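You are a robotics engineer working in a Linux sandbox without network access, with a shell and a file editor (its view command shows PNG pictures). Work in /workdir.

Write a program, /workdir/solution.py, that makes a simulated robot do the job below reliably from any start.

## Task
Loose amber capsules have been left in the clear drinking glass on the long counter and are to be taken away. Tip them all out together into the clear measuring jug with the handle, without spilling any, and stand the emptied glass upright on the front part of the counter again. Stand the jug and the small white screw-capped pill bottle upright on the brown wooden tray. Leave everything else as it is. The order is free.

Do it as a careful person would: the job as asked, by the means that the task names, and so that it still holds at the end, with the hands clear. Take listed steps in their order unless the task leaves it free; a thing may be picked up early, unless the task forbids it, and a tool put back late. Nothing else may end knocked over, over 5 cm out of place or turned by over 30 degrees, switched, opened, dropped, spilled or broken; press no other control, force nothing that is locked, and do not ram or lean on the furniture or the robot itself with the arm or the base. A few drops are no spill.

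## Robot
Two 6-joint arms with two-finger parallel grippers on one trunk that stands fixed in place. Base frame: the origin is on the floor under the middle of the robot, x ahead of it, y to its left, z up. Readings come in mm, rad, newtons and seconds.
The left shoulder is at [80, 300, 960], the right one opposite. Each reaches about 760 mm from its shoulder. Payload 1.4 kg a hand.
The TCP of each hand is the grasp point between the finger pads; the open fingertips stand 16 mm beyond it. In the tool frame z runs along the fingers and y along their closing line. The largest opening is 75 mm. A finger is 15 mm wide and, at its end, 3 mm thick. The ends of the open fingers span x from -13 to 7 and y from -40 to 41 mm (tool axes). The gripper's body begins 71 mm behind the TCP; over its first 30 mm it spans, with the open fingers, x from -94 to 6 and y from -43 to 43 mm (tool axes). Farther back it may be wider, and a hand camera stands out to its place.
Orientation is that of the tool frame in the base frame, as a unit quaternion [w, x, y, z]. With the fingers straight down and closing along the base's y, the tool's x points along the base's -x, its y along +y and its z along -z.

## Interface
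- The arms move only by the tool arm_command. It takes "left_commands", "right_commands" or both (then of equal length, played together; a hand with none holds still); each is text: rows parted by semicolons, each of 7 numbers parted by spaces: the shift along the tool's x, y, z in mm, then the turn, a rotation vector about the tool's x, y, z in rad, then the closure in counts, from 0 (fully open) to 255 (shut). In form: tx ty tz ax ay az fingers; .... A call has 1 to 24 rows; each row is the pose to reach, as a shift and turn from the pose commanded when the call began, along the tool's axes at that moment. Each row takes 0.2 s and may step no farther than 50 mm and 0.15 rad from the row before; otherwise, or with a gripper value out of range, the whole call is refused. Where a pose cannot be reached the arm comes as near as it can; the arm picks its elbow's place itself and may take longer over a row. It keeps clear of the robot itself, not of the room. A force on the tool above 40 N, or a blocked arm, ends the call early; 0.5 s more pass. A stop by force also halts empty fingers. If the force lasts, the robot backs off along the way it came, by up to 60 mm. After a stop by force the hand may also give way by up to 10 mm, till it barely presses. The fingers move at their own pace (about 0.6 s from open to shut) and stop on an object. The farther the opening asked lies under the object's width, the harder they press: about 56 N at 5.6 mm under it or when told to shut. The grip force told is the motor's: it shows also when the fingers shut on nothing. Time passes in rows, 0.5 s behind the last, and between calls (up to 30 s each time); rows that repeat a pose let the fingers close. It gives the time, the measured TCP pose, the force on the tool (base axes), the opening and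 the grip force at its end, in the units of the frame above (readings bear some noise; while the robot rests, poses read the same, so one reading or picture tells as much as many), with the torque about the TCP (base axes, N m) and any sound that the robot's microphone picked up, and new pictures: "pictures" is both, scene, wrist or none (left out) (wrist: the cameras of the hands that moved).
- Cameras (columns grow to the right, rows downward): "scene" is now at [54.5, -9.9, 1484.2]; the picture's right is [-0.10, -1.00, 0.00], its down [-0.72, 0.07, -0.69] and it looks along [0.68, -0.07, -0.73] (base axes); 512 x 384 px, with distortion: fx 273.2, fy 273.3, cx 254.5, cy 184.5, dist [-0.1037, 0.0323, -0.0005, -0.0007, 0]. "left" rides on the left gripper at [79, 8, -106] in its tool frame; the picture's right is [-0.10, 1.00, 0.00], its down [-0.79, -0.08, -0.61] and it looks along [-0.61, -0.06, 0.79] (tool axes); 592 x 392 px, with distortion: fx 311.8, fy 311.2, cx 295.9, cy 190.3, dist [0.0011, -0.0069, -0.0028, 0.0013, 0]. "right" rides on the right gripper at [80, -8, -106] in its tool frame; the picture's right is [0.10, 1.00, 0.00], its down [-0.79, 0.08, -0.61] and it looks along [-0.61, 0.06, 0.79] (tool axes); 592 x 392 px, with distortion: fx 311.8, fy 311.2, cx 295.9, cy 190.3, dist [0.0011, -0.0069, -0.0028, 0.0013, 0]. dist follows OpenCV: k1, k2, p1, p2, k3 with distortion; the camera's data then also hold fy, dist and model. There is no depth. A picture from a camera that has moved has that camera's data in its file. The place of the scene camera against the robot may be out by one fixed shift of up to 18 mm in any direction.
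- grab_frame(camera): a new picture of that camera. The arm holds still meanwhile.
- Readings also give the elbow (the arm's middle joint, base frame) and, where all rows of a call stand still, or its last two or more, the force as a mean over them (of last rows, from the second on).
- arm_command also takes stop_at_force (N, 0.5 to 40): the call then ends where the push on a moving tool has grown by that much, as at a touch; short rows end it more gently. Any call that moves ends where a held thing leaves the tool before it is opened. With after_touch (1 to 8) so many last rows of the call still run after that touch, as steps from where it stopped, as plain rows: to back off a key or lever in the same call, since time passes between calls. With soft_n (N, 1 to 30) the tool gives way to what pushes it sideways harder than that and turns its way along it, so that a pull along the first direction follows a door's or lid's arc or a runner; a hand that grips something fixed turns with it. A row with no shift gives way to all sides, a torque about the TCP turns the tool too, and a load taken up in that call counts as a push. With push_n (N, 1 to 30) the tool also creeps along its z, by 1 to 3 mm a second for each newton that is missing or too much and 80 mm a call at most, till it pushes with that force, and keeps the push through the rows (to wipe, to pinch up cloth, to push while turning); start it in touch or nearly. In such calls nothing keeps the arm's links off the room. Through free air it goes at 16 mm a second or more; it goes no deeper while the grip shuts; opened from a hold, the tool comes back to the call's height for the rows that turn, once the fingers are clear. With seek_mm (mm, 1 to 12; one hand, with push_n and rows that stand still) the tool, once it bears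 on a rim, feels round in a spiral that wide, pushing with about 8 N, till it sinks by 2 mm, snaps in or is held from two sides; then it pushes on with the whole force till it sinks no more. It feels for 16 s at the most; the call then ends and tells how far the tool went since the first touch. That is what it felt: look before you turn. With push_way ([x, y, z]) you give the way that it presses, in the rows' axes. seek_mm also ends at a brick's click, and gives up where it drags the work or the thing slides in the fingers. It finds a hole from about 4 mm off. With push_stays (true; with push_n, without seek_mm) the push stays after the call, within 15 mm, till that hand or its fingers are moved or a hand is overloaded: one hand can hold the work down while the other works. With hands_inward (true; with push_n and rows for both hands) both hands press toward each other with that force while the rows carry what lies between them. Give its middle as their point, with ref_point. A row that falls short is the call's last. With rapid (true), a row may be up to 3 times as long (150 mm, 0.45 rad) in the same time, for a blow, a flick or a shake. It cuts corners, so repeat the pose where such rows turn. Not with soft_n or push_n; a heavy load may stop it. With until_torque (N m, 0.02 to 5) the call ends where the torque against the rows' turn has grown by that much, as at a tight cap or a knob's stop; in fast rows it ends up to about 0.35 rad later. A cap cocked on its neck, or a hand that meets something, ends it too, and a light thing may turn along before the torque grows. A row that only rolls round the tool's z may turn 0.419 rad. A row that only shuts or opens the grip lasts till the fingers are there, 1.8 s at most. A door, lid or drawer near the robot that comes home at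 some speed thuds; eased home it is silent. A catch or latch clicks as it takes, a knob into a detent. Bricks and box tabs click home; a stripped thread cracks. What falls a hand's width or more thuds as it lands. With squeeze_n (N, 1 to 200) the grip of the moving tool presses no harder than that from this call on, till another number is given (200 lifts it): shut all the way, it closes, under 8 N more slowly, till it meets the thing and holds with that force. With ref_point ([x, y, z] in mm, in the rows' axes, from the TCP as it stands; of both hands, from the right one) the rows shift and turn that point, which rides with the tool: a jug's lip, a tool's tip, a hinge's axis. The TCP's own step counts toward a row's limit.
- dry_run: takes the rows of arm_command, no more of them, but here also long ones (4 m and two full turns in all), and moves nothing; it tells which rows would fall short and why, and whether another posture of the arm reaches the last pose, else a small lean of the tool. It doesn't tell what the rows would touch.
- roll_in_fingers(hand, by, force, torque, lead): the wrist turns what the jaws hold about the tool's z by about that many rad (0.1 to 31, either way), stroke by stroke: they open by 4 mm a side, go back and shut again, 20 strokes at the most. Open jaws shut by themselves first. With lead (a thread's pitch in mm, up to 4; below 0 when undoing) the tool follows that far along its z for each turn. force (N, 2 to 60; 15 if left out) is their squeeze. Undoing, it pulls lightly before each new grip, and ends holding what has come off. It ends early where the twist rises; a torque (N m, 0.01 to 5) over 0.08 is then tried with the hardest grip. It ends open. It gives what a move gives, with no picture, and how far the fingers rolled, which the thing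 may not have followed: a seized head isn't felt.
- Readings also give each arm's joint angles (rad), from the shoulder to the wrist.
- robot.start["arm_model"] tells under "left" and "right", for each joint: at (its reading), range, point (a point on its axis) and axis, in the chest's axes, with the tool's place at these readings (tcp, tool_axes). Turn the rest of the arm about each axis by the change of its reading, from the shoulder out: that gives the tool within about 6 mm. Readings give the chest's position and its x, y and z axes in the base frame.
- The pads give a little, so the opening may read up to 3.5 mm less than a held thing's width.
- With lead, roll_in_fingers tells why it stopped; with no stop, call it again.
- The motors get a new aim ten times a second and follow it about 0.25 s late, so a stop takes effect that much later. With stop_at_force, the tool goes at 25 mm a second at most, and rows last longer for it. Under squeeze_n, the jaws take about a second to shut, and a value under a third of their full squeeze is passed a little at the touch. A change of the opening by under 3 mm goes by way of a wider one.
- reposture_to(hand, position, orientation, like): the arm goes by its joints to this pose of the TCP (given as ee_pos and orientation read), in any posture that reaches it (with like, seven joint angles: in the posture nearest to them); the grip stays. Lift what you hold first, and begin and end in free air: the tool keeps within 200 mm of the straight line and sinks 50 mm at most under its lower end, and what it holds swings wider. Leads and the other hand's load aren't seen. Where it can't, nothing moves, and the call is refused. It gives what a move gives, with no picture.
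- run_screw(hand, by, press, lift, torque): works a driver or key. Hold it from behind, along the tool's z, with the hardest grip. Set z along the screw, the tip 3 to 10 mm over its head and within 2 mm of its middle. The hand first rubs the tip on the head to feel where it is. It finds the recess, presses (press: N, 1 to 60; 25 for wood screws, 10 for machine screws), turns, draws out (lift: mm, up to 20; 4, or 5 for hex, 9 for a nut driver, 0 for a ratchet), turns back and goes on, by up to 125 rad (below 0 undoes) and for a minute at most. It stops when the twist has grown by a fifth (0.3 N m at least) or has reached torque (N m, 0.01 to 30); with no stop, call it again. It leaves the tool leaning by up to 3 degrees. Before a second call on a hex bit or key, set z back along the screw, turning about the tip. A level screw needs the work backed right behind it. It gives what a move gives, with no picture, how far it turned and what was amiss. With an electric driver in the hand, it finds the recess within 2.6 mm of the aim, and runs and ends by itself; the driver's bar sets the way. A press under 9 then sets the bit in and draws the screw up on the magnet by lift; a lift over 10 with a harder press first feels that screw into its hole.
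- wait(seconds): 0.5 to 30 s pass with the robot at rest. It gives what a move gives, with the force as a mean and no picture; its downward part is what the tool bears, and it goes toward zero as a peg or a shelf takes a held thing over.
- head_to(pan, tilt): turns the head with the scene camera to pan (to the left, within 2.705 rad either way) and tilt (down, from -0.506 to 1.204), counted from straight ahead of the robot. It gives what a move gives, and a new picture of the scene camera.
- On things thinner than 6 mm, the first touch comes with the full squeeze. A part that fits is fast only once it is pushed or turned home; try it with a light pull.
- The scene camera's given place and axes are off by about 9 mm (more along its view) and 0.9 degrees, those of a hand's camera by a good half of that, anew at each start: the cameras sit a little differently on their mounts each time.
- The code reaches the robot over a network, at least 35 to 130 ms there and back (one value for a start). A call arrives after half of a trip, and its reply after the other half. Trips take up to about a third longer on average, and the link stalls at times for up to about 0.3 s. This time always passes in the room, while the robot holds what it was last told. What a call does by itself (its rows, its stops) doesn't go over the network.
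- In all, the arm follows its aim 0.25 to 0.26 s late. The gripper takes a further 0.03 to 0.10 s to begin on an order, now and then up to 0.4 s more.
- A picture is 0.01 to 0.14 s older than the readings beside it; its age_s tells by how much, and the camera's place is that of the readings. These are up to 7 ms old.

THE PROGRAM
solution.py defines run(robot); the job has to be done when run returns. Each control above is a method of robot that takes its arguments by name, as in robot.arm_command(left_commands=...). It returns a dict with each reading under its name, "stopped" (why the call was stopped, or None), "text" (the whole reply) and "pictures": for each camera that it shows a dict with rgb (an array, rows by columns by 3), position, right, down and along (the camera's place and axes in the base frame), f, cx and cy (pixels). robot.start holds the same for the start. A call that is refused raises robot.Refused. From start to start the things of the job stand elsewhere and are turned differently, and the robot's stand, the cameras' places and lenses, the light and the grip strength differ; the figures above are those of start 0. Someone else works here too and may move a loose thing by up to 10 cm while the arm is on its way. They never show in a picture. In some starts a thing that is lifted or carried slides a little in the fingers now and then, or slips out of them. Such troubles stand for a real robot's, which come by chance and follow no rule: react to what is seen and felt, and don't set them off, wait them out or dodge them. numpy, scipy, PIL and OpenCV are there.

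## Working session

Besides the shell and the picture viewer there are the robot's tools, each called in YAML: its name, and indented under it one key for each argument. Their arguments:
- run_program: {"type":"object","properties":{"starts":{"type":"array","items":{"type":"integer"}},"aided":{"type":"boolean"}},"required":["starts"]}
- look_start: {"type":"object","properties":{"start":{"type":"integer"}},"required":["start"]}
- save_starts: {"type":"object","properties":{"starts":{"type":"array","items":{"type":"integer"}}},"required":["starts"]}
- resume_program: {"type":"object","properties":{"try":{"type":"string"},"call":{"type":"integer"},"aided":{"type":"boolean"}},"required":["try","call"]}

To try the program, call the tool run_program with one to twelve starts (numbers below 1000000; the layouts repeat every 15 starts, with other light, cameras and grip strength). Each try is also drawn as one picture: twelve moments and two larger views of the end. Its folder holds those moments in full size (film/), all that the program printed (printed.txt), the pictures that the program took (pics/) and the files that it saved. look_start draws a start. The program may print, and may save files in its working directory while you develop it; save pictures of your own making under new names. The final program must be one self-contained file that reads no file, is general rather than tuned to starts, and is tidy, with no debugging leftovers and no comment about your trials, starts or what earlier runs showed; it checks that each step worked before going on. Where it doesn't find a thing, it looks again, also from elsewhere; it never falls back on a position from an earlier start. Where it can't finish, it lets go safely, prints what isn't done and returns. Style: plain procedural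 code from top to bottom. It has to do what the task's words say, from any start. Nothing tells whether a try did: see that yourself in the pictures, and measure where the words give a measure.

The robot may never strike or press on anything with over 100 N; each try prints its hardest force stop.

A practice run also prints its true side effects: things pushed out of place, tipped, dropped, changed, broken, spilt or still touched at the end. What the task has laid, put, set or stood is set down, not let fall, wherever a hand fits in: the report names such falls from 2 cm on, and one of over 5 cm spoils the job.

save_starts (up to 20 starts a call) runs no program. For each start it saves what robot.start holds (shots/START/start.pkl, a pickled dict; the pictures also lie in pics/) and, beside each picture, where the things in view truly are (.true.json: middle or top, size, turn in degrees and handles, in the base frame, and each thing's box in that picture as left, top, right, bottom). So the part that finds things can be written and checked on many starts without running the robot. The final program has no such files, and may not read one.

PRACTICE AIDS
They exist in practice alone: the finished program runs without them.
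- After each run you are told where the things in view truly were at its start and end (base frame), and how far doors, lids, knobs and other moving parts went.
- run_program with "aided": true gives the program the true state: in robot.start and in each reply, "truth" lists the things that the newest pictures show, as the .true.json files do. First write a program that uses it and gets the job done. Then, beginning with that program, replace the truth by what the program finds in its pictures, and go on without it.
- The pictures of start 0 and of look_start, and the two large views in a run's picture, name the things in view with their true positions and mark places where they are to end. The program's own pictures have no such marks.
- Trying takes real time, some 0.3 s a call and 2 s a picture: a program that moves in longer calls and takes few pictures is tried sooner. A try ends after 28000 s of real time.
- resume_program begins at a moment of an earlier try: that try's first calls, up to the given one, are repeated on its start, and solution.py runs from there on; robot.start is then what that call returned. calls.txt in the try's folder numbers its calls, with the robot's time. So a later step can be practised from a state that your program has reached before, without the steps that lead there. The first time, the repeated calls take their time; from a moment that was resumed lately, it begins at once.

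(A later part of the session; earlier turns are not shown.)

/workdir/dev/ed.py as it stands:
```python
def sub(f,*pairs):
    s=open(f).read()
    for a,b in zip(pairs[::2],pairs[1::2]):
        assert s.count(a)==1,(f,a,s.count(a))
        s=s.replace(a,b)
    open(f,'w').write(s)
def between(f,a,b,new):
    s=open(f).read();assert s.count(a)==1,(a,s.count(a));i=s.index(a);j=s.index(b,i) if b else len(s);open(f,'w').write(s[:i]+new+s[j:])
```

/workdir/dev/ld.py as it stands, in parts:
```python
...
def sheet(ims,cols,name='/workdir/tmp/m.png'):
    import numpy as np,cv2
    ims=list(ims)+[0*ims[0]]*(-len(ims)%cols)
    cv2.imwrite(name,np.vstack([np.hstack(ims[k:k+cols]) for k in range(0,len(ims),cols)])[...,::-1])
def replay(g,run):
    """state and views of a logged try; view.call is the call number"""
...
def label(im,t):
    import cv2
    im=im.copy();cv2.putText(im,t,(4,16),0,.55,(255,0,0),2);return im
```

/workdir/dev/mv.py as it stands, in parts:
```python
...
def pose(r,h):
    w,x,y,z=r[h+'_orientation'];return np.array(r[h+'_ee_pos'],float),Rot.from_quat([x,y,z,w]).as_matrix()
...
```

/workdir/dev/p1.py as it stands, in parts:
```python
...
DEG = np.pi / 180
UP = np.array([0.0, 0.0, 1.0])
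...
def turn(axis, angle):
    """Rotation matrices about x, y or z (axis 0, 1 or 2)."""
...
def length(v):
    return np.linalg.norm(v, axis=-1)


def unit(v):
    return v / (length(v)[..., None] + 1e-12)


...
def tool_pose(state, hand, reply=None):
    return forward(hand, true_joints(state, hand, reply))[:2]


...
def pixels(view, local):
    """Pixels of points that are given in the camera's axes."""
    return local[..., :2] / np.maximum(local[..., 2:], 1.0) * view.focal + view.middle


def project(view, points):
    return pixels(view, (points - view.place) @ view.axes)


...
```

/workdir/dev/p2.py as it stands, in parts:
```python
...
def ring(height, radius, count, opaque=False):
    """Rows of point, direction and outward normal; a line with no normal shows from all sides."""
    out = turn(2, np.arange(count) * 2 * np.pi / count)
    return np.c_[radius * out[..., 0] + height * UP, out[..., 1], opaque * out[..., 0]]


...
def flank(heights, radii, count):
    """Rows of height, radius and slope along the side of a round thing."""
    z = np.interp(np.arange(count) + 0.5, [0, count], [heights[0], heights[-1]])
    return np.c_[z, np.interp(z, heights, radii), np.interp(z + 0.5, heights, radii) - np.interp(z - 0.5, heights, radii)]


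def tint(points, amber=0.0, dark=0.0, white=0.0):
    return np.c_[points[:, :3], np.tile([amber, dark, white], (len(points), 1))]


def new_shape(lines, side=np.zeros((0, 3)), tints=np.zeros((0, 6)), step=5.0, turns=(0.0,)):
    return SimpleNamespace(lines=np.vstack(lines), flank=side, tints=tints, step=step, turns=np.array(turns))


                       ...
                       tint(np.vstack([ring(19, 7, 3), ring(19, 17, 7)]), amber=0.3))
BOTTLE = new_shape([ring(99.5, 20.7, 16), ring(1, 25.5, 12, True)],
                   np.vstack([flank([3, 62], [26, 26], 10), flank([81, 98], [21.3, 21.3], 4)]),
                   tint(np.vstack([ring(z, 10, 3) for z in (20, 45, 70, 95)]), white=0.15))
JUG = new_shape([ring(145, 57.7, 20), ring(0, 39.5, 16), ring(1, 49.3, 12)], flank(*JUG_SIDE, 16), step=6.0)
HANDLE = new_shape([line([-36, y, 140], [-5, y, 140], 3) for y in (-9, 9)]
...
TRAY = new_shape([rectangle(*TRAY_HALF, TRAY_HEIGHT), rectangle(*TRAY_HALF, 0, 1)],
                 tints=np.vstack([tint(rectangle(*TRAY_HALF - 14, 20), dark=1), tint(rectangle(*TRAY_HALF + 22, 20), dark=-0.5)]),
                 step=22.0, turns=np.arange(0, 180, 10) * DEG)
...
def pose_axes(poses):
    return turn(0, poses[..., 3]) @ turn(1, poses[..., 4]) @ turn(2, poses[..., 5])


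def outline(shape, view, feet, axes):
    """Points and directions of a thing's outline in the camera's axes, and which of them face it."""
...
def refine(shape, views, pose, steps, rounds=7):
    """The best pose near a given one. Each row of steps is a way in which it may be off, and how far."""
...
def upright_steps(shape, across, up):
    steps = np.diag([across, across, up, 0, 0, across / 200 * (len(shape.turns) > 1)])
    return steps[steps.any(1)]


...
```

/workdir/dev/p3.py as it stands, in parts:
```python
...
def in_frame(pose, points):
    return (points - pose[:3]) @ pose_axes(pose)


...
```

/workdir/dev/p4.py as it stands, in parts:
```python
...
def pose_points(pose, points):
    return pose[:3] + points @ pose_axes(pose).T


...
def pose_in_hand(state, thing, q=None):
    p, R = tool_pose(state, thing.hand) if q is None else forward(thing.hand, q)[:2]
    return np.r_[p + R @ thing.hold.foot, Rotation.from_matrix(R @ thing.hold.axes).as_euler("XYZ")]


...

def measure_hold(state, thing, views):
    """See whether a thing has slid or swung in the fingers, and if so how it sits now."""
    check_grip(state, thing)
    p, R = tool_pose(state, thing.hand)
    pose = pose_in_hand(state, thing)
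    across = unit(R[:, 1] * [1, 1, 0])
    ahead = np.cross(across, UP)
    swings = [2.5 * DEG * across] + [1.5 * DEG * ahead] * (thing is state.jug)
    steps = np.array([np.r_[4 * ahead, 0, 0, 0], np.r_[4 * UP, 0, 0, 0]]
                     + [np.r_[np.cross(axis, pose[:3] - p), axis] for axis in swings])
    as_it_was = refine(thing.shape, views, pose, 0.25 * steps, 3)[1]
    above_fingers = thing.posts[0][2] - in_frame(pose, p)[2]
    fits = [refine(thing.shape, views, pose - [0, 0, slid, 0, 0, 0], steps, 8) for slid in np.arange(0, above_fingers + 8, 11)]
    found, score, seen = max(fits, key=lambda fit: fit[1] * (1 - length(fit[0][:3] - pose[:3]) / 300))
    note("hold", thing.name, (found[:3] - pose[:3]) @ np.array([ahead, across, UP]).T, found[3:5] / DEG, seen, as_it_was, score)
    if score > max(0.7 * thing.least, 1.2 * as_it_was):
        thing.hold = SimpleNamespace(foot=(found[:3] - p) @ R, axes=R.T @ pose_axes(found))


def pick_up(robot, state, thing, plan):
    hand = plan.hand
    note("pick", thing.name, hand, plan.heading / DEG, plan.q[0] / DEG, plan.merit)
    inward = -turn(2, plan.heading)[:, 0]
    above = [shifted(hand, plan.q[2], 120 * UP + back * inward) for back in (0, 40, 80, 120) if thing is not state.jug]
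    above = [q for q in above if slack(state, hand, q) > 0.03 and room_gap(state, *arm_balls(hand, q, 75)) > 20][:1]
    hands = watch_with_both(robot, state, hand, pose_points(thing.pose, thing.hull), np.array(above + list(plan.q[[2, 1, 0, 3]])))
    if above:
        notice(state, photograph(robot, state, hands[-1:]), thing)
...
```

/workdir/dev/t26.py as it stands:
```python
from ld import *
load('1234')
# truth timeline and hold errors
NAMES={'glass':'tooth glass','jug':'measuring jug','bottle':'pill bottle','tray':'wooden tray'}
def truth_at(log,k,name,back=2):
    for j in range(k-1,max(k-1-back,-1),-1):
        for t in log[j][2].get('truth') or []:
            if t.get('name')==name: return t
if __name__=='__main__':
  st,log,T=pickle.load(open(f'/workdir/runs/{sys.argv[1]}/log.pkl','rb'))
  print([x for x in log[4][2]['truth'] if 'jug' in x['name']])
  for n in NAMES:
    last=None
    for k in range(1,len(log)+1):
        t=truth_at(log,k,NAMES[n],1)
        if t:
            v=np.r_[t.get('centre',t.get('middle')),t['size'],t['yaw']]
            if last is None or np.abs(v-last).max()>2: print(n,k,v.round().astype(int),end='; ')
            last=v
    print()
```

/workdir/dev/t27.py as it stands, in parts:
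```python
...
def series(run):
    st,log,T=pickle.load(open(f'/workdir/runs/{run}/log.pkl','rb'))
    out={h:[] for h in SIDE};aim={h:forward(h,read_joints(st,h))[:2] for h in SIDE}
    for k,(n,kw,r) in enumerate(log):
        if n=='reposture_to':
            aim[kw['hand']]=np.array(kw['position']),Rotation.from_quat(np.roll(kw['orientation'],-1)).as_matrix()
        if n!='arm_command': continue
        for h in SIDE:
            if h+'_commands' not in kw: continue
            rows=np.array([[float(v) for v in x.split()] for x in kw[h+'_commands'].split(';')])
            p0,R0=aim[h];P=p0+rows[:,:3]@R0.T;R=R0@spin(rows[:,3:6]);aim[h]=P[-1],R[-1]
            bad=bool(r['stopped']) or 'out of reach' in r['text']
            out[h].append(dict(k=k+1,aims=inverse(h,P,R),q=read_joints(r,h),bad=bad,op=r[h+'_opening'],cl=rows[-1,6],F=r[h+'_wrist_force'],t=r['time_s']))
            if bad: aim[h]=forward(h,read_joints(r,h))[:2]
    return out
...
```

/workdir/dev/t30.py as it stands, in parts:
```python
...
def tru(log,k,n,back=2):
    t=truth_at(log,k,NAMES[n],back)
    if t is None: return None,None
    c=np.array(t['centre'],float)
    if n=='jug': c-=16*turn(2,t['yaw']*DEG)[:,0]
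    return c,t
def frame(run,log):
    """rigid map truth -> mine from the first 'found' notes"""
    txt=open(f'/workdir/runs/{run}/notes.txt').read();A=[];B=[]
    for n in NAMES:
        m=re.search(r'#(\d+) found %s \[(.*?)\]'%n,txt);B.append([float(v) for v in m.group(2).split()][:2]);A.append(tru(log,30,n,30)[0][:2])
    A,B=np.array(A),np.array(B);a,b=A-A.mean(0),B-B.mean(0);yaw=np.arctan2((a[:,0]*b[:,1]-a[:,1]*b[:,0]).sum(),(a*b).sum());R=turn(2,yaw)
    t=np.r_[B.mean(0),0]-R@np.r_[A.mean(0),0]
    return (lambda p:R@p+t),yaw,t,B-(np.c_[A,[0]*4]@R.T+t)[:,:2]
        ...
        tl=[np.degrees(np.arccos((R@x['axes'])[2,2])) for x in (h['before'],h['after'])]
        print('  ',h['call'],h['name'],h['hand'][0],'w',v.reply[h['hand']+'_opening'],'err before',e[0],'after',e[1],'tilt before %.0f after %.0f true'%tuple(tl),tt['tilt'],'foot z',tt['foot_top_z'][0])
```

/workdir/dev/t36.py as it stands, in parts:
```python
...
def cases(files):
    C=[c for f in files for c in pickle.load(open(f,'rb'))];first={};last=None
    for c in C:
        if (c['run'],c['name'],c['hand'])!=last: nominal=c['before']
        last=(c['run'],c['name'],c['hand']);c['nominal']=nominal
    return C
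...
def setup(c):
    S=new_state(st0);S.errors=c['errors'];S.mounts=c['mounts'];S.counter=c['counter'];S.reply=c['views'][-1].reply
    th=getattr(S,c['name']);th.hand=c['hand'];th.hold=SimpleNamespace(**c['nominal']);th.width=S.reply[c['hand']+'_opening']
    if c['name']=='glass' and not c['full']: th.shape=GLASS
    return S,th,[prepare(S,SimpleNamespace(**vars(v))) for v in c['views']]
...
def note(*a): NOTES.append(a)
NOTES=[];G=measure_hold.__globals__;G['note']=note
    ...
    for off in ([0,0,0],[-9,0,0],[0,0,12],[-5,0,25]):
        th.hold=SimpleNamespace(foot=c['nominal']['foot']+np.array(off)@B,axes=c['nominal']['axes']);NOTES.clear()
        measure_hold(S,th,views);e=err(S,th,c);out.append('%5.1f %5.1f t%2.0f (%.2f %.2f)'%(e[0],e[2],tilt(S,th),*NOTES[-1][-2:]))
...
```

View /workdir/tmp/m.png

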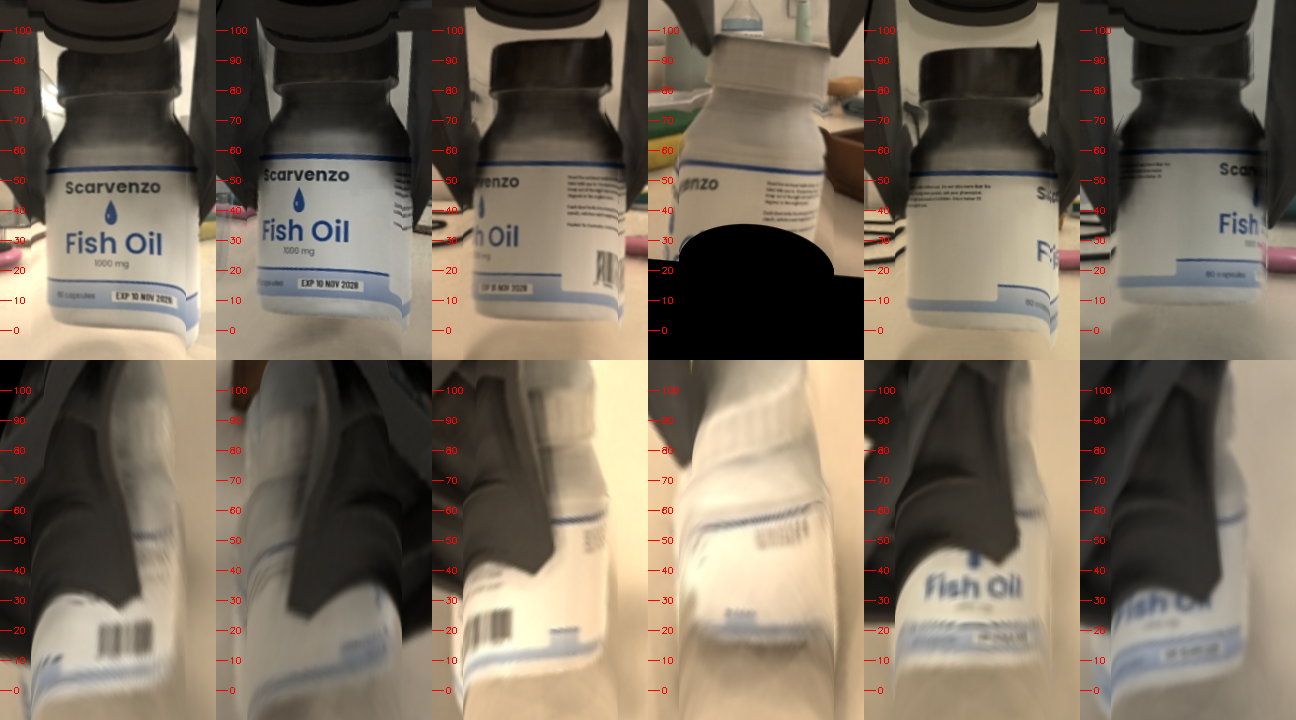

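```bash
cd /workdir/dev; python3 - <<'E'
from ed import *
between('p2.py','BOTTLE = new_shape','JUG = new_shape','''BOTTLE = new_shape([ring(99, 20.7, 16), ring(79.5, 21.3, 8, True), ring(55, 26, 16, True), ring(1.5, 25.5, 12, True)],
                   np.vstack([flank([3, 60], [26, 26], 8), flank([63, 75], [25.5, 19.5], 2), flank([81, 98], [21.3, 21.3], 4)]),
                   tint(np.vstack([ring(z, 10, 3) for z in (18, 34, 50, 95)]), white=0.12))
''')
sub('p4.py','''    above_fingers = thing.posts[0][2] - in_frame(pose, p)[2]
    fits = [refine(thing.shape, views, pose - [0, 0, slid, 0, 0, 0], steps, 8) for slid in np.arange(0, above_fingers + 8, 11)]
    found, score, seen = max(fits, key=lambda fit: fit[1] * (1 - length(fit[0][:3] - pose[:3]) / 300))
''','''    farthest = thing.posts[0][2] - in_frame(pose, p)[2] + 10 if has_slid(state, thing) else 15
    fits = [refine(thing.shape, views, pose - [0, 0, slid, 0, 0, 0], steps, 8) for slid in np.arange(0, max(farthest, 15), 10)]
    found, score, seen = max(fits, key=lambda fit: fit[1] * (1 - length(fit[0][:3] - pose[:3]) / (6 * farthest)))
    thing.width = state.reply[thing.hand + "_opening"]
''','''def measure_hold(state, thing, views):''','''def has_slid(state, thing):
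    return abs(state.reply[thing.hand + "_opening"] - thing.width) > 3


def measure_hold(state, thing, views):''')
sub('t36.py',"NOTES.clear()","NOTES.clear();th.width=S.reply[c['hand']+'_opening']+5*(off[2]>20 or e0[2]>30)")
E
time python3 t36.py jug,bottle ../tmp/cases1.pkl
```

```text
rt0  96 j     2.1  -3.3 t 2 |  -3.4  -3.9 t 3 (0.17 0.21) |  -6.9  -3.3 t 3 (0.18 0.20) |  -3.1  -3.6 t 3 (0.12 0.20) |  -3.4  -3.1 t 3 (0.12 0.20)
rt0 100 j     2.7  -2.7 t 2 |   0.2  -4.7 t 2 (0.14 0.17) |  -0.1  -5.1 t 2 (0.11 0.18) |  -0.0  -4.5 t 2 (0.08 0.17) |  -0.1  -5.5 t 2 (0.07 0.18)
rt0 130 b     0.3  -2.9 t 2 |   0.3  -2.9 t 2 (0.26 0.27) |  -1.0  -1.3 t 3 (0.14 0.27) |  -0.9  -1.3 t 3 (0.13 0.26) |  -0.9  -1.7 t 3 (0.12 0.26)
rt0 136 b     2.8  -3.4 t 1 |   2.8  -3.4 t 1 (0.21 0.25) |  -0.1  -0.1 t 2 (0.15 0.25) |   2.8   8.6 t 1 (0.20 0.23) |   0.0  -0.1 t 3 (0.16 0.23)
rt3  93 j     3.9  -3.2 t 2 |  -0.9  -2.6 t 2 (0.10 0.23) |  -0.9  -2.2 t 3 (0.16 0.23) |  -0.9  -2.2 t 3 (0.13 0.23) |  -1.1  -1.1 t 3 (0.12 0.23)
rt3  97 j     5.1  -3.4 t 2 |  -0.5  -1.7 t 3 (0.13 0.22) |  -0.1  -2.4 t 2 (0.14 0.20) |  -0.4  -1.8 t 3 (0.13 0.21) |  -0.1  -2.7 t 2 (0.14 0.21)
rt3 124 b    -3.2   2.2 t 3 |   4.6  -2.5 t 3 (0.17 0.23) |  -6.1   8.0 t 3 (0.16 0.22) |  -3.2  14.2 t 2 (0.18 0.21) |  -6.0   8.0 t 3 (0.11 0.21)
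rt3 132 b    -2.7   1.7 t 2 |  -2.7   1.7 t 1 (0.19 0.21) |  -2.3  -2.3 t 0 (0.09 0.21) |  -2.7  13.7 t 1 (0.18 0.19) |  -2.3  -1.6 t 1 (0.07 0.21)
rt3 159 b     3.0  -2.0 t 3 |   3.0  -2.0 t 2 (0.24 0.27) |  -1.1   3.0 t 1 (0.17 0.27) |  -1.1   2.9 t 1 (0.19 0.27) |  -0.9   2.3 t 0 (0.12 0.28)
rt3 164 b     7.4   0.5 t 0 |   2.9  -1.5 t 0 (0.20 0.25) |   2.4  -1.4 t 0 (0.15 0.25) |   4.0  -1.6 t 1 (0.15 0.24) |   3.1  -1.5 t 0 (0.06 0.25)
rt4  91 j     2.5   0.7 t 2 |  -2.3  -1.8 t 3 (0.14 0.20) |  -2.0  -1.9 t 3 (0.12 0.21) |  -2.3  -1.8 t 3 (0.10 0.20) |  -2.2  -1.9 t 3 (0.13 0.20)
rt4  95 j     2.3  -0.1 t 2 |   2.3  -0.1 t 2 (0.21 0.22) |   0.6  -1.7 t 2 (0.13 0.22) |   0.0  -0.6 t 2 (0.13 0.22) |   0.5 -16.1 t 3 (0.10 0.24)
rt4 129 b    -1.3   3.6 t 2 |  -1.3   3.6 t 1 (0.24 0.27) |  -2.5   8.3 t 1 (0.11 0.29) |  -2.5   8.3 t 1 (0.18 0.29) |  -2.6   8.3 t 1 (0.12 0.29)
rt4 137 b    -6.0  56.0 t 7 |   2.2   1.2 t 8 (0.05 0.19) |  -6.5  -0.3 t 2 (0.04 0.16) |   2.3   1.0 t 7 (0.05 0.18) |  -6.9   0.3 t 3 (0.08 0.15)
rt5 107 j     3.0   0.3 t 2 |   3.0   0.3 t 3 (0.15 0.17) |  -0.3  -0.8 t 3 (0.14 0.17) |  -0.4  -0.6 t 3 (0.11 0.17) |  -0.4  -0.6 t 3 (0.10 0.17)
rt5 113 j     2.3   1.0 t 2 |   2.3   1.0 t 3 (0.19 0.22) |  -0.4  -1.3 t 2 (0.13 0.22) |  -0.4  -1.3 t 2 (0.13 0.22) |  -0.3  -1.1 t 2 (0.11 0.22)
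rt5 130 j    -1.9  -0.5 t 5 |  -0.6  -7.9 t 6 (0.16 0.23) |  -0.5  -8.1 t 6 (0.09 0.23) |  -1.6   4.8 t 6 (0.12 0.23) |  -1.6   4.8 t 6 (0.09 0.23)
rt5 147 j    -1.9   2.5 t 8 |  -1.6   5.0 t 8 (0.17 0.21) |  -1.5   5.2 t 8 (0.09 0.22) |  -1.5   6.2 t 8 (0.12 0.22) |  -1.6   4.9 t 9 (0.08 0.23)
rt5 165 j    -2.2   1.8 t 8 |   0.3  -1.7 t 8 (0.15 0.21) |   0.2  -1.4 t 9 (0.08 0.24) |  -0.0   4.5 t 8 (0.11 0.22) |  -0.6   5.7 t 8 (0.07 0.23)
rt7  94 j    -1.0   1.4 t 2 |  -1.0   1.4 t 3 (0.19 0.20) |  -1.3  -7.5 t 3 (0.10 0.19) |  -1.8  -0.7 t 3 (0.14 0.21) |  -1.8  -0.7 t 3 (0.10 0.20)
rt7  99 j    -0.9   1.4 t 1 |  -0.9   1.4 t 2 (0.19 0.20) |  -0.0  -2.2 t 1 (0.09 0.19) |  -1.0  -0.8 t 2 (0.11 0.20) |  -0.8  -0.9 t 2 (0.08 0.20)
rt7 199 b    -2.7   0.5 t 2 |  -2.7   0.5 t 2 (0.23 0.28) |  -1.4   4.0 t 2 (0.16 0.27) |  -2.7  12.5 t 2 (0.24 0.24) |  -0.0  -5.2 t 5 (0.08 0.28)
rt7 206 b    -0.8   2.4 t 2 |   1.2  -3.7 t 5 (0.23 0.29) |  -1.1   0.3 t 0 (0.14 0.25) |  -0.8  14.4 t 2 (0.22 0.27) |  -1.5   6.7 t 1 (0.08 0.27)
rt8  97 j     1.7   2.3 t 3 |   1.7   2.3 t 3 (0.18 0.18) |   2.5  -0.3 t 1 (0.05 0.18) |   1.8   4.0 t 4 (0.13 0.17) |   1.4   3.9 t 4 (0.11 0.17)
rt8 102 j    -6.7   3.0 t 1 |  -7.3  -3.2 t 3 (0.12 0.18) |  -7.0   3.3 t 1 (0.05 0.18) |  -6.6   2.1 t 1 (0.12 0.17) |  -2.0 -24.6 t 1 (0.08 0.20)
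rt8 115 j    -5.9   3.2 t 3 |  -6.2   4.0 t 3 (0.07 0.19) |  -6.5   4.0 t 3 (0.08 0.19) |  -6.3   4.5 t 4 (0.09 0.19) |  -6.9   4.8 t 3 (0.09 0.19)
rt8 148 b    -3.5  -1.4 t 3 |  -5.9   2.6 t 3 (0.16 0.23) |  -5.9   2.7 t 3 (0.09 0.24) |   4.2   5.1 t 1 (0.20 0.24) |  -5.9   2.6 t 3 (0.12 0.23)
rt8 155 b    -8.2  -2.6 t 3 |  -0.7   3.5 t 2 (0.12 0.28) |  -4.4   4.4 t 1 (0.04 0.20) |  -0.7   3.5 t 2 (0.16 0.28) |  -0.7   3.4 t 2 (0.11 0.28)
real	0m42.766s
user	0m42.652s
sys	0m0.296s
```

```bash
cd /workdir/dev; python3 - <<'E'
from ed import *
sub('p4.py','''def pick_up(robot, state, thing, plan):''','''def align(state, thing, view):
    """Shift the other hand's view so that it shows the held thing where the holding arm has it.

    Whatever else is then measured in that view is right in relation to the held thing."""
    pose = pose_in_hand(state, thing)
    found, score, seen = refine(thing.shape, [view], pose, np.diag([4.0, 4.0, 1.5, 0.01, 0.01, 0])[:5], 8)
    note("  align", found[:3] - pose[:3], score, seen)
    if score > thing.least:
        view.place = view.place + pose[:3] - found[:3]
    return view


def pick_up(robot, state, thing, plan):''')
E
cat > t38.py <<'E'
from t36 import *
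ims=[]
for c in cases(sys.argv[1:]):
    if c['name']!='jug' or length(c['centre'][:2]-c['tray'][:2])>170: continue
    S,th,views=setup(c);measure_hold(S,th,views);pose=pose_in_hand(S,th);acr=turn(2,c['tray_yaw'])[:,1]
    mine=pose_points(pose,np.array([0,0,72.5]));true=(c['centre']-c['tray'])@acr
    t0=np.r_[c['tray'][:2],S.counter[2],0,0,c['tray_yaw']];out=[]
    t1,s1,n1=refine(TRAY,views[1:],t0,upright_steps(TRAY,3,1.5));v=align(S,th,views[1]);t2,s2,n2=refine(TRAY,[v],t0,upright_steps(TRAY,4,1.5))
    rel=lambda t:in_frame(t,mine)[1]-true
    print(c['run'],c['call'],'across error: true tray %.1f seen tray %.1f aligned %.1f'%(rel(t0),rel(t1),rel(t2)),'tray %.2f %.2f'%(s2,n2),t2[:3]-t0[:3],NOTES[-1][1],'%.2f %.2f'%NOTES[-1][2:],'az %.0f'%np.degrees(np.arcsin(unit((v.place-mine)*[1,1,0])@acr)))
    im=cv2.resize(v.rgb,None,fx=1.5,fy=1.5,interpolation=cv2.INTER_CUBIC)
    for sh,ps in ((JUG,pose),(TRAY,t2)):
        P,_,ok=outline(sh,v,ps[None,:3],pose_axes(ps[None]))
        for p in pixels(v,P[0][ok[0]]): cv2.circle(im,tuple(np.clip((p+.5)*1.5*8-4,-1e6,1e6).astype(int)),12,(255,0,0),-1,cv2.LINE_AA,3)
    u,w=(project(v,mine-30*UP)*1.5).astype(int);im=np.pad(im,((400,400),(400,400),(0,0)))[w+230:w+570,u+230:u+570]
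    ims.append(label(im[::-1,::-1],c['run'][-2:]+' %d'%c['call']))
sheet(ims,4)
E
python3 t38.py ../tmp/cases1.pkl
```

```text
008_start0 100 across error: true tray -1.0 seen tray 1.0 aligned 0.6 tray 0.71 0.75 [-1.0 -3.2  0.4] [-0.9  2.6  1.0] 0.20 0.80 az 12
008_start3 97 across error: true tray -0.8 seen tray -2.1 aligned -2.7 tray 0.74 0.71 [ 1.6  0.0 -1.8] [-1.0  1.7  1.8] 0.27 0.95 az -46
008_start4 95 across error: true tray -1.9 seen tray 1.8 aligned 4.5 tray 0.66 0.60 [ 6.0  0.8  1.0] [-3.6  1.2  1.9] 0.27 0.94 az 57
008_start5 113 across error: true tray -2.4 seen tray -2.8 aligned -0.4 tray 0.62 0.53 [ 1.4 -5.3  1.4] [-2.2  2.4 -1.0] 0.27 0.88 az 11
008_start5 130 across error: true tray 2.6 seen tray 1.6 aligned 1.7 tray 0.72 0.92 [-0.8  1.6  1.2] [ 0.6 -1.1 -0.5] 0.25 0.96 az 33
008_start5 147 across error: true tray 1.3 seen tray 1.0 aligned 1.7 tray 0.70 0.92 [ 0.5 -0.6  2.9] [-0.7  1.2  0.7] 0.29 0.96 az 32
008_start5 165 across error: true tray 0.9 seen tray -0.2 aligned -0.3 tray 0.72 0.84 [-0.1  0.2  1.5] [ 0.1  0.1  0.5] 0.26 0.97 az 31
008_start7 99 across error: true tray 0.1 seen tray 0.3 aligned 0.2 tray 0.70 0.78 [ 0.8 -2.1  0.1] [-0.7  2.1 -0.6] 0.22 0.96 az -7
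008_start8 102 across error: true tray -6.7 seen tray -3.3 aligned -3.8 tray 0.65 0.38 [-2.9 -1.0 -0.4] [-0.7  0.8  0.5] 0.22 0.88 az -40
008_start8 115 across error: true tray -5.1 seen tray -0.6 aligned -1.5 tray 0.67 0.50 [-3.6 -1.6 -0.8] [-1.1  2.3  2.0] 0.22 0.96 az -5
```

View /workdir/tmp/m.png

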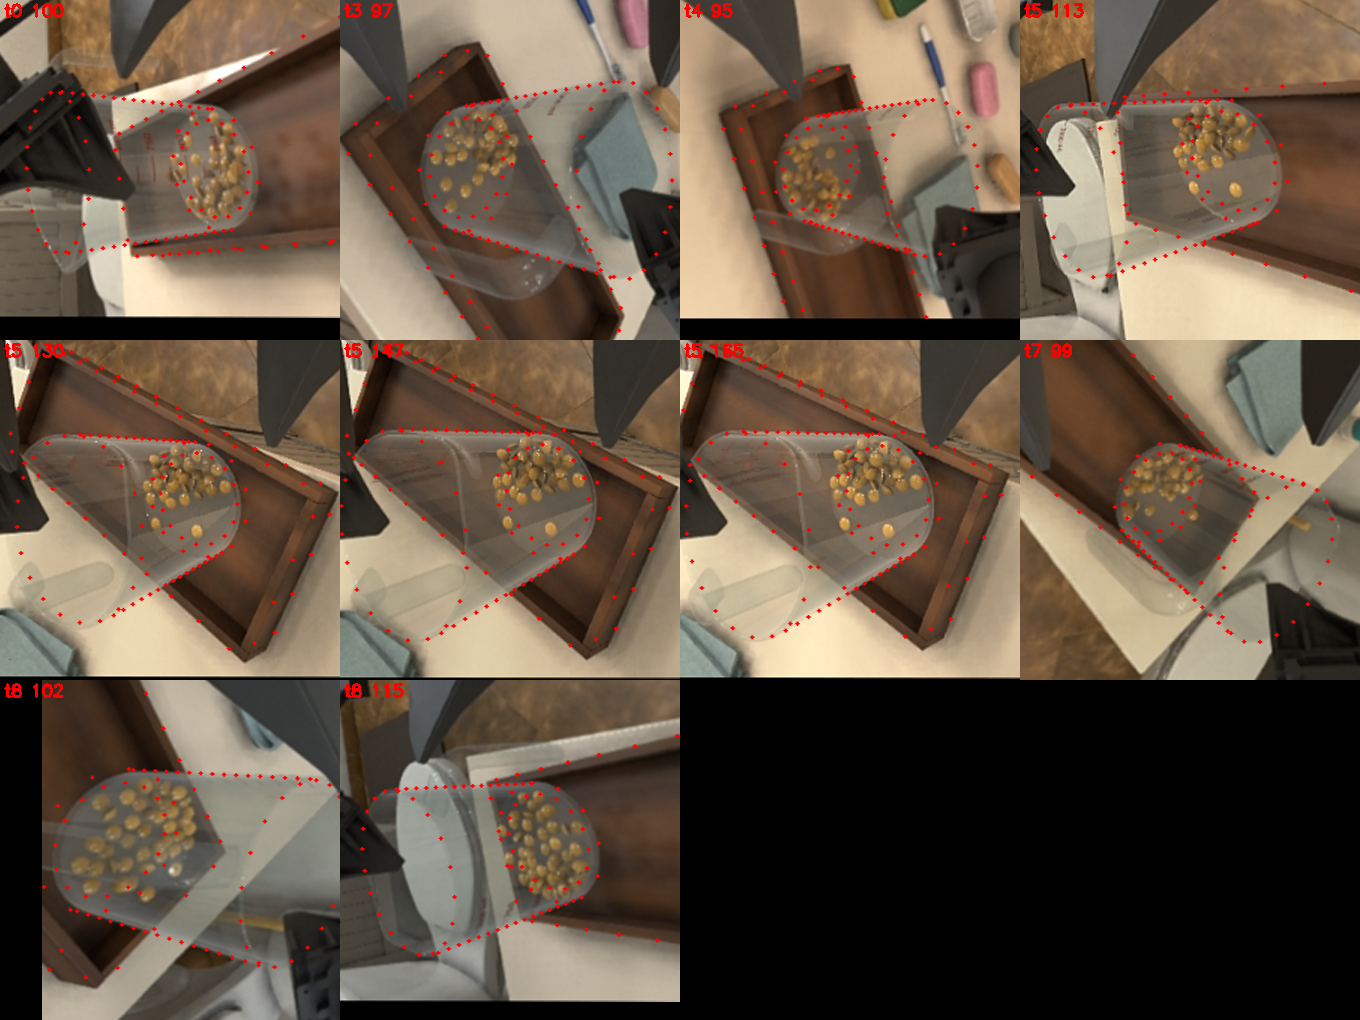

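```bash
cd /workdir/dev; cat > t39.py <<'E'
from t30 import *
run=sys.argv[1];S,V,log=replay(globals(),run);f,yaw,t,res=frame(run,log)
for k in range(int(sys.argv[2]),int(sys.argv[3])):
    n,kw,r=log[k-1]
    if n!='arm_command': continue
    c,tj=tru(log,k,'jug',1);tc,tt=tru(log,k,'tray',400)
    if c is None: continue
    p,R=tool_pose(S,'right',r);T=turn(2,tt['yaw']*DEG)
    print(k,list(kw)[0][0],len(list(kw.values())[0].split(';')),'jug in tray',(c-tc)@T,'tilt',tj['tilt'],'foot',tj['foot_top_z'][0],'yaw',tj['yaw'],'tray',tc[:2],tt['yaw'],'tcp in tray',(p-f(tc))@turn(2,yaw)@T,r['right_wrist_force'])
E
python3 t39.py 008_start5 111 145; python3 t39.py 008_start7 98 115
```

```text
111 l 18 jug in tray [-40.5   7.8  92.0] tilt 2 foot 893.0 yaw -45.0 tray [ 470.0 -305.0] 85.0 tcp in tray [-95.5   3.9 142.4] [2.6, -1.5, -0.8]
114 r 5 jug in tray [-47.3   2.4  92.0] tilt 3 foot 892.0 yaw -44.0 tray [ 470.0 -305.0] 85.0 tcp in tray [-100.9   -3.6  142.9] [-3.6, 1.4, -4.0]
115 r 2 jug in tray [-47.7  -3.7 102.0] tilt 1 foot 905.0 yaw -44.0 tray [ 470.0 -305.0] 85.0 tcp in tray [-101.1   -7.7  152.6] [0.4, -0.4, -3.3]
116 r 2 jug in tray [-48.3  -8.7 107.0] tilt 0 foot 910.0 yaw -44.0 tray [ 470.0 -305.0] 85.0 tcp in tray [-101.2  -11.7  157.2] [2.5, -0.6, -2.2]
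117 r 8 jug in tray [-48.5 -17.8  88.0] tilt 3 foot 886.0 yaw -44.0 tray [ 470.0 -305.0] 85.0 tcp in tray [-101.9  -18.3  137.0] [-0.2, 0.0, 2.5]
118 r 2 jug in tray [-48.5 -17.8  88.0] tilt 3 foot 886.0 yaw -44.0 tray [ 470.0 -305.0] 85.0 tcp in tray [-102.0  -17.9  136.2] [0.9, -0.3, 4.9]
119 r 2 jug in tray [-48.5 -17.8  88.0] tilt 4 foot 886.0 yaw -44.0 tray [ 470.0 -305.0] 85.0 tcp in tray [-101.3  -17.4  135.2] [0.5, -1.5, 7.2]
120 r 2 jug in tray [-48.5 -17.8  88.0] tilt 4 foot 886.0 yaw -44.0 tray [ 470.0 -305.0] 85.0 tcp in tray [-101.4  -17.4  135.2] [0.0, -0.8, 7.7]
121 r 2 jug in tray [-48.5 -17.8  88.0] tilt 4 foot 885.0 yaw -44.0 tray [ 470.0 -305.0] 85.0 tcp in tray [-101.5  -17.3  134.7] [-1.1, 0.5, 8.8]
122 r 2 jug in tray [-48.5 -17.8  88.0] tilt 4 foot 885.0 yaw -44.0 tray [ 470.0 -305.0] 85.0 tcp in tray [-103.2  -16.6  133.9] [-1.7, 0.0, 9.9]
123 r 2 jug in tray [-48.5 -17.8  88.0] tilt 4 foot 885.0 yaw -44.0 tray [ 470.0 -305.0] 85.0 tcp in tray [-102.4  -16.9  134.1] [-3.2, 1.0, 9.6]
124 r 2 jug in tray [-48.4 -18.8  88.0] tilt 4 foot 885.0 yaw -44.0 tray [ 470.0 -305.0] 85.0 tcp in tray [-102.4  -16.9  134.1] [-4.6, 1.6, 9.6]
125 r 2 jug in tray [-48.4 -18.8  88.0] tilt 4 foot 885.0 yaw -44.0 tray [ 470.0 -305.0] 85.0 tcp in tray [-103.5  -17.6  134.3] [-5.4, 1.5, 11.1]
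126 r 14 jug in tray [-55.7  -2.7 188.0] tilt 9 foot 977.0 yaw -46.0 tray [ 459.0 -305.0] 82.0 tcp in tray [-107.8  -16.8  240.8] [-4.3, 1.2, -5.3]
127 r 14 jug in tray [78.1 -2.3 67.0] tilt 5 foot 863.0 yaw -30.0 tray [ 459.0 -305.0] 82.0 tcp in tray [ 31.7 -24.7 118.2] [0.6, -1.7, 4.2]
128 l 11 jug in tray [78.1 -2.3 67.0] tilt 5 foot 863.0 yaw -30.0 tray [ 459.0 -305.0] 82.0 tcp in tray [ 31.8 -24.7 118.2] [0.2, -1.9, 2.8]
131 r 6 jug in tray [ 81.6   1.2  68.0] tilt 8 foot 859.0 yaw -30.0 tray [ 459.0 -305.0] 82.0 tcp in tray [ 36.0 -24.1 120.6] [-3.0, -1.0, -1.3]
132 r 2 jug in tray [ 93.3   1.1  89.0] tilt 5 foot 884.0 yaw -28.0 tray [ 459.0 -305.0] 82.0 tcp in tray [ 45.6 -23.9 140.2] [-0.1, -1.1, -4.1]
133 r 2 jug in tray [ 97.3  -6.4 109.0] tilt 2 foot 911.0 yaw -28.0 tray [ 459.0 -305.0] 82.0 tcp in tray [ 49.1 -28.6 159.7] [-3.1, -1.4, -5.2]
134 r 2 jug in tray [ 95.8 -14.8 114.0] tilt 0 foot 918.0 yaw -29.0 tray [ 459.0 -305.0] 82.0 tcp in tray [ 47.1 -34.9 164.9] [-0.6, -0.2, -3.6]
135 r 8 jug in tray [ 97.6 -20.6  89.0] tilt 2 foot 890.0 yaw -29.0 tray [ 459.0 -305.0] 82.0 tcp in tray [ 48.1 -38.8 139.0] [-0.1, -1.1, 2.2]
136 r 2 jug in tray [ 98.4 -21.4  89.0] tilt 2 foot 889.0 yaw -28.0 tray [ 459.0 -305.0] 82.0 tcp in tray [ 49.9 -39.0 137.7] [1.7, -0.1, 2.9]
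137 r 2 jug in tray [ 98.4 -21.4  89.0] tilt 2 foot 889.0 yaw -28.0 tray [ 459.0 -305.0] 82.0 tcp in tray [ 49.3 -39.0 137.5] [2.1, -0.3, 1.5]
138 r 2 jug in tray [ 98.8 -22.5  89.0] tilt 2 foot 889.0 yaw -29.0 tray [ 459.0 -305.0] 82.0 tcp in tray [ 49.1 -39.1 137.5] [2.7, -0.1, 5.9]
139 r 2 jug in tray [ 98.6 -22.4  89.0] tilt 2 foot 889.0 yaw -28.0 tray [ 459.0 -305.0] 82.0 tcp in tray [ 49.3 -39.0 137.5] [1.1, 0.2, 4.7]
140 r 2 jug in tray [ 98.4 -21.4  89.0] tilt 3 foot 888.0 yaw -28.0 tray [ 459.0 -305.0] 82.0 tcp in tray [ 49.5 -38.2 137.2] [1.1, -0.7, 4.1]
141 r 2 jug in tray [ 98.4 -21.4  89.0] tilt 3 foot 889.0 yaw -28.0 tray [ 459.0 -305.0] 82.0 tcp in tray [ 49.6 -38.1 137.2] [0.9, -2.2, 6.7]
142 r 2 jug in tray [ 98.4 -21.4  89.0] tilt 3 foot 888.0 yaw -28.0 tray [ 459.0 -305.0] 82.0 tcp in tray [ 49.2 -38.2 137.3] [-0.5, 0.4, 6.0]
143 r 2 jug in tray [ 98.4 -21.4  89.0] tilt 3 foot 889.0 yaw -28.0 tray [ 459.0 -305.0] 82.0 tcp in tray [ 49.6 -38.5 137.1] [-3.3, -1.7, 5.5]
144 r 20 jug in tray [ 96.4   6.9  81.0] tilt 8 foot 872.0 yaw -28.0 tray [ 456.0 -305.0] 83.0 tcp in tray [ 47.1 -19.9 131.0] [4.7, 0.0, 2.7]
100 r 4 jug in tray [ 40.8  -7.3 100.0] tilt 2 foot 901.0 yaw 153.0 tray [ 470.0 -305.0] -74.0 tcp in tray [ 89.7 -25.8 153.1] [1.2, 0.5, -1.6]
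101 r 2 jug in tray [  44.7    3.7  104.0] tilt 4 foot 902.0 yaw 150.0 tray [ 470.0 -305.0] -74.0 tcp in tray [ 90.3 -21.2 158.8] [1.4, 0.2, -3.0]
102 r 2 jug in tray [  44.1    4.9  104.0] tilt 4 foot 902.0 yaw 150.0 tray [ 470.0 -305.0] -74.0 tcp in tray [ 91.1 -21.2 159.1] [-0.3, 1.1, -4.6]
103 r 2 jug in tray [  45.6    6.5  105.0] tilt 4 foot 902.0 yaw 150.0 tray [ 470.0 -305.0] -74.0 tcp in tray [ 92.0 -19.8 160.1] [-0.4, 0.7, -4.7]
104 r 8 jug in tray [ 47.0  18.6  84.0] tilt 8 foot 876.0 yaw 150.0 tray [ 470.0 -305.0] -74.0 tcp in tray [ 93.4 -10.7 137.6] [1.2, -1.4, 0.9]
105 r 2 jug in tray [ 46.7  17.7  84.0] tilt 7 foot 875.0 yaw 150.0 tray [ 470.0 -305.0] -74.0 tcp in tray [ 94.3 -13.4 135.7] [0.3, -0.7, 1.5]
106 r 2 jug in tray [ 47.6  16.2  84.0] tilt 7 foot 876.0 yaw 149.0 tray [ 470.0 -305.0] -74.0 tcp in tray [ 94.5 -14.7 135.7] [1.7, -0.8, 2.2]
107 r 2 jug in tray [ 45.5  12.7  83.0] tilt 7 foot 876.0 yaw 149.0 tray [ 470.0 -305.0] -74.0 tcp in tray [ 92.9 -17.6 135.0] [3.3, -1.7, 3.3]
108 r 2 jug in tray [ 46.5  12.4  83.0] tilt 7 foot 876.0 yaw 149.0 tray [ 470.0 -305.0] -74.0 tcp in tray [ 92.3 -18.2 134.1] [0.1, -1.0, 6.3]
109 r 2 jug in tray [ 46.2  11.4  83.0] tilt 7 foot 876.0 yaw 149.0 tray [ 470.0 -305.0] -74.0 tcp in tray [ 92.6 -19.3 133.5] [-1.6, -0.1, 6.7]
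110 r 2 jug in tray [ 46.9  10.2  83.0] tilt 7 foot 876.0 yaw 149.0 tray [ 470.0 -305.0] -74.0 tcp in tray [ 93.5 -19.4 132.0] [-4.0, 0.8, 4.8]
111 r 2 jug in tray [ 46.9  10.2  83.0] tilt 7 foot 876.0 yaw 149.0 tray [ 470.0 -305.0] -74.0 tcp in tray [ 92.5 -18.8 132.4] [-4.9, -2.8, 7.6]
112 r 2 jug in tray [ 46.2  11.4  83.0] tilt 6 foot 876.0 yaw 149.0 tray [ 470.0 -305.0] -74.0 tcp in tray [ 91.5 -18.6 132.5] [-3.5, -2.4, 8.8]
113 r 8 jug in tray [ 45.5  15.6  82.0] tilt 8 foot 873.0 yaw 148.0 tray [ 470.0 -305.0] -74.0 tcp in tray [ 91.9 -16.2 130.0] [-4.0, -3.1, 13.3]
114 r 5 jug in tray [ 45.0   4.6  72.0] tilt 18 foot 847.0 yaw 150.0 tray [ 470.0 -305.0] -74.0 tcp in tray [ 82.1 -34.4  81.4] [0.3, -0.7, 0.7]
```

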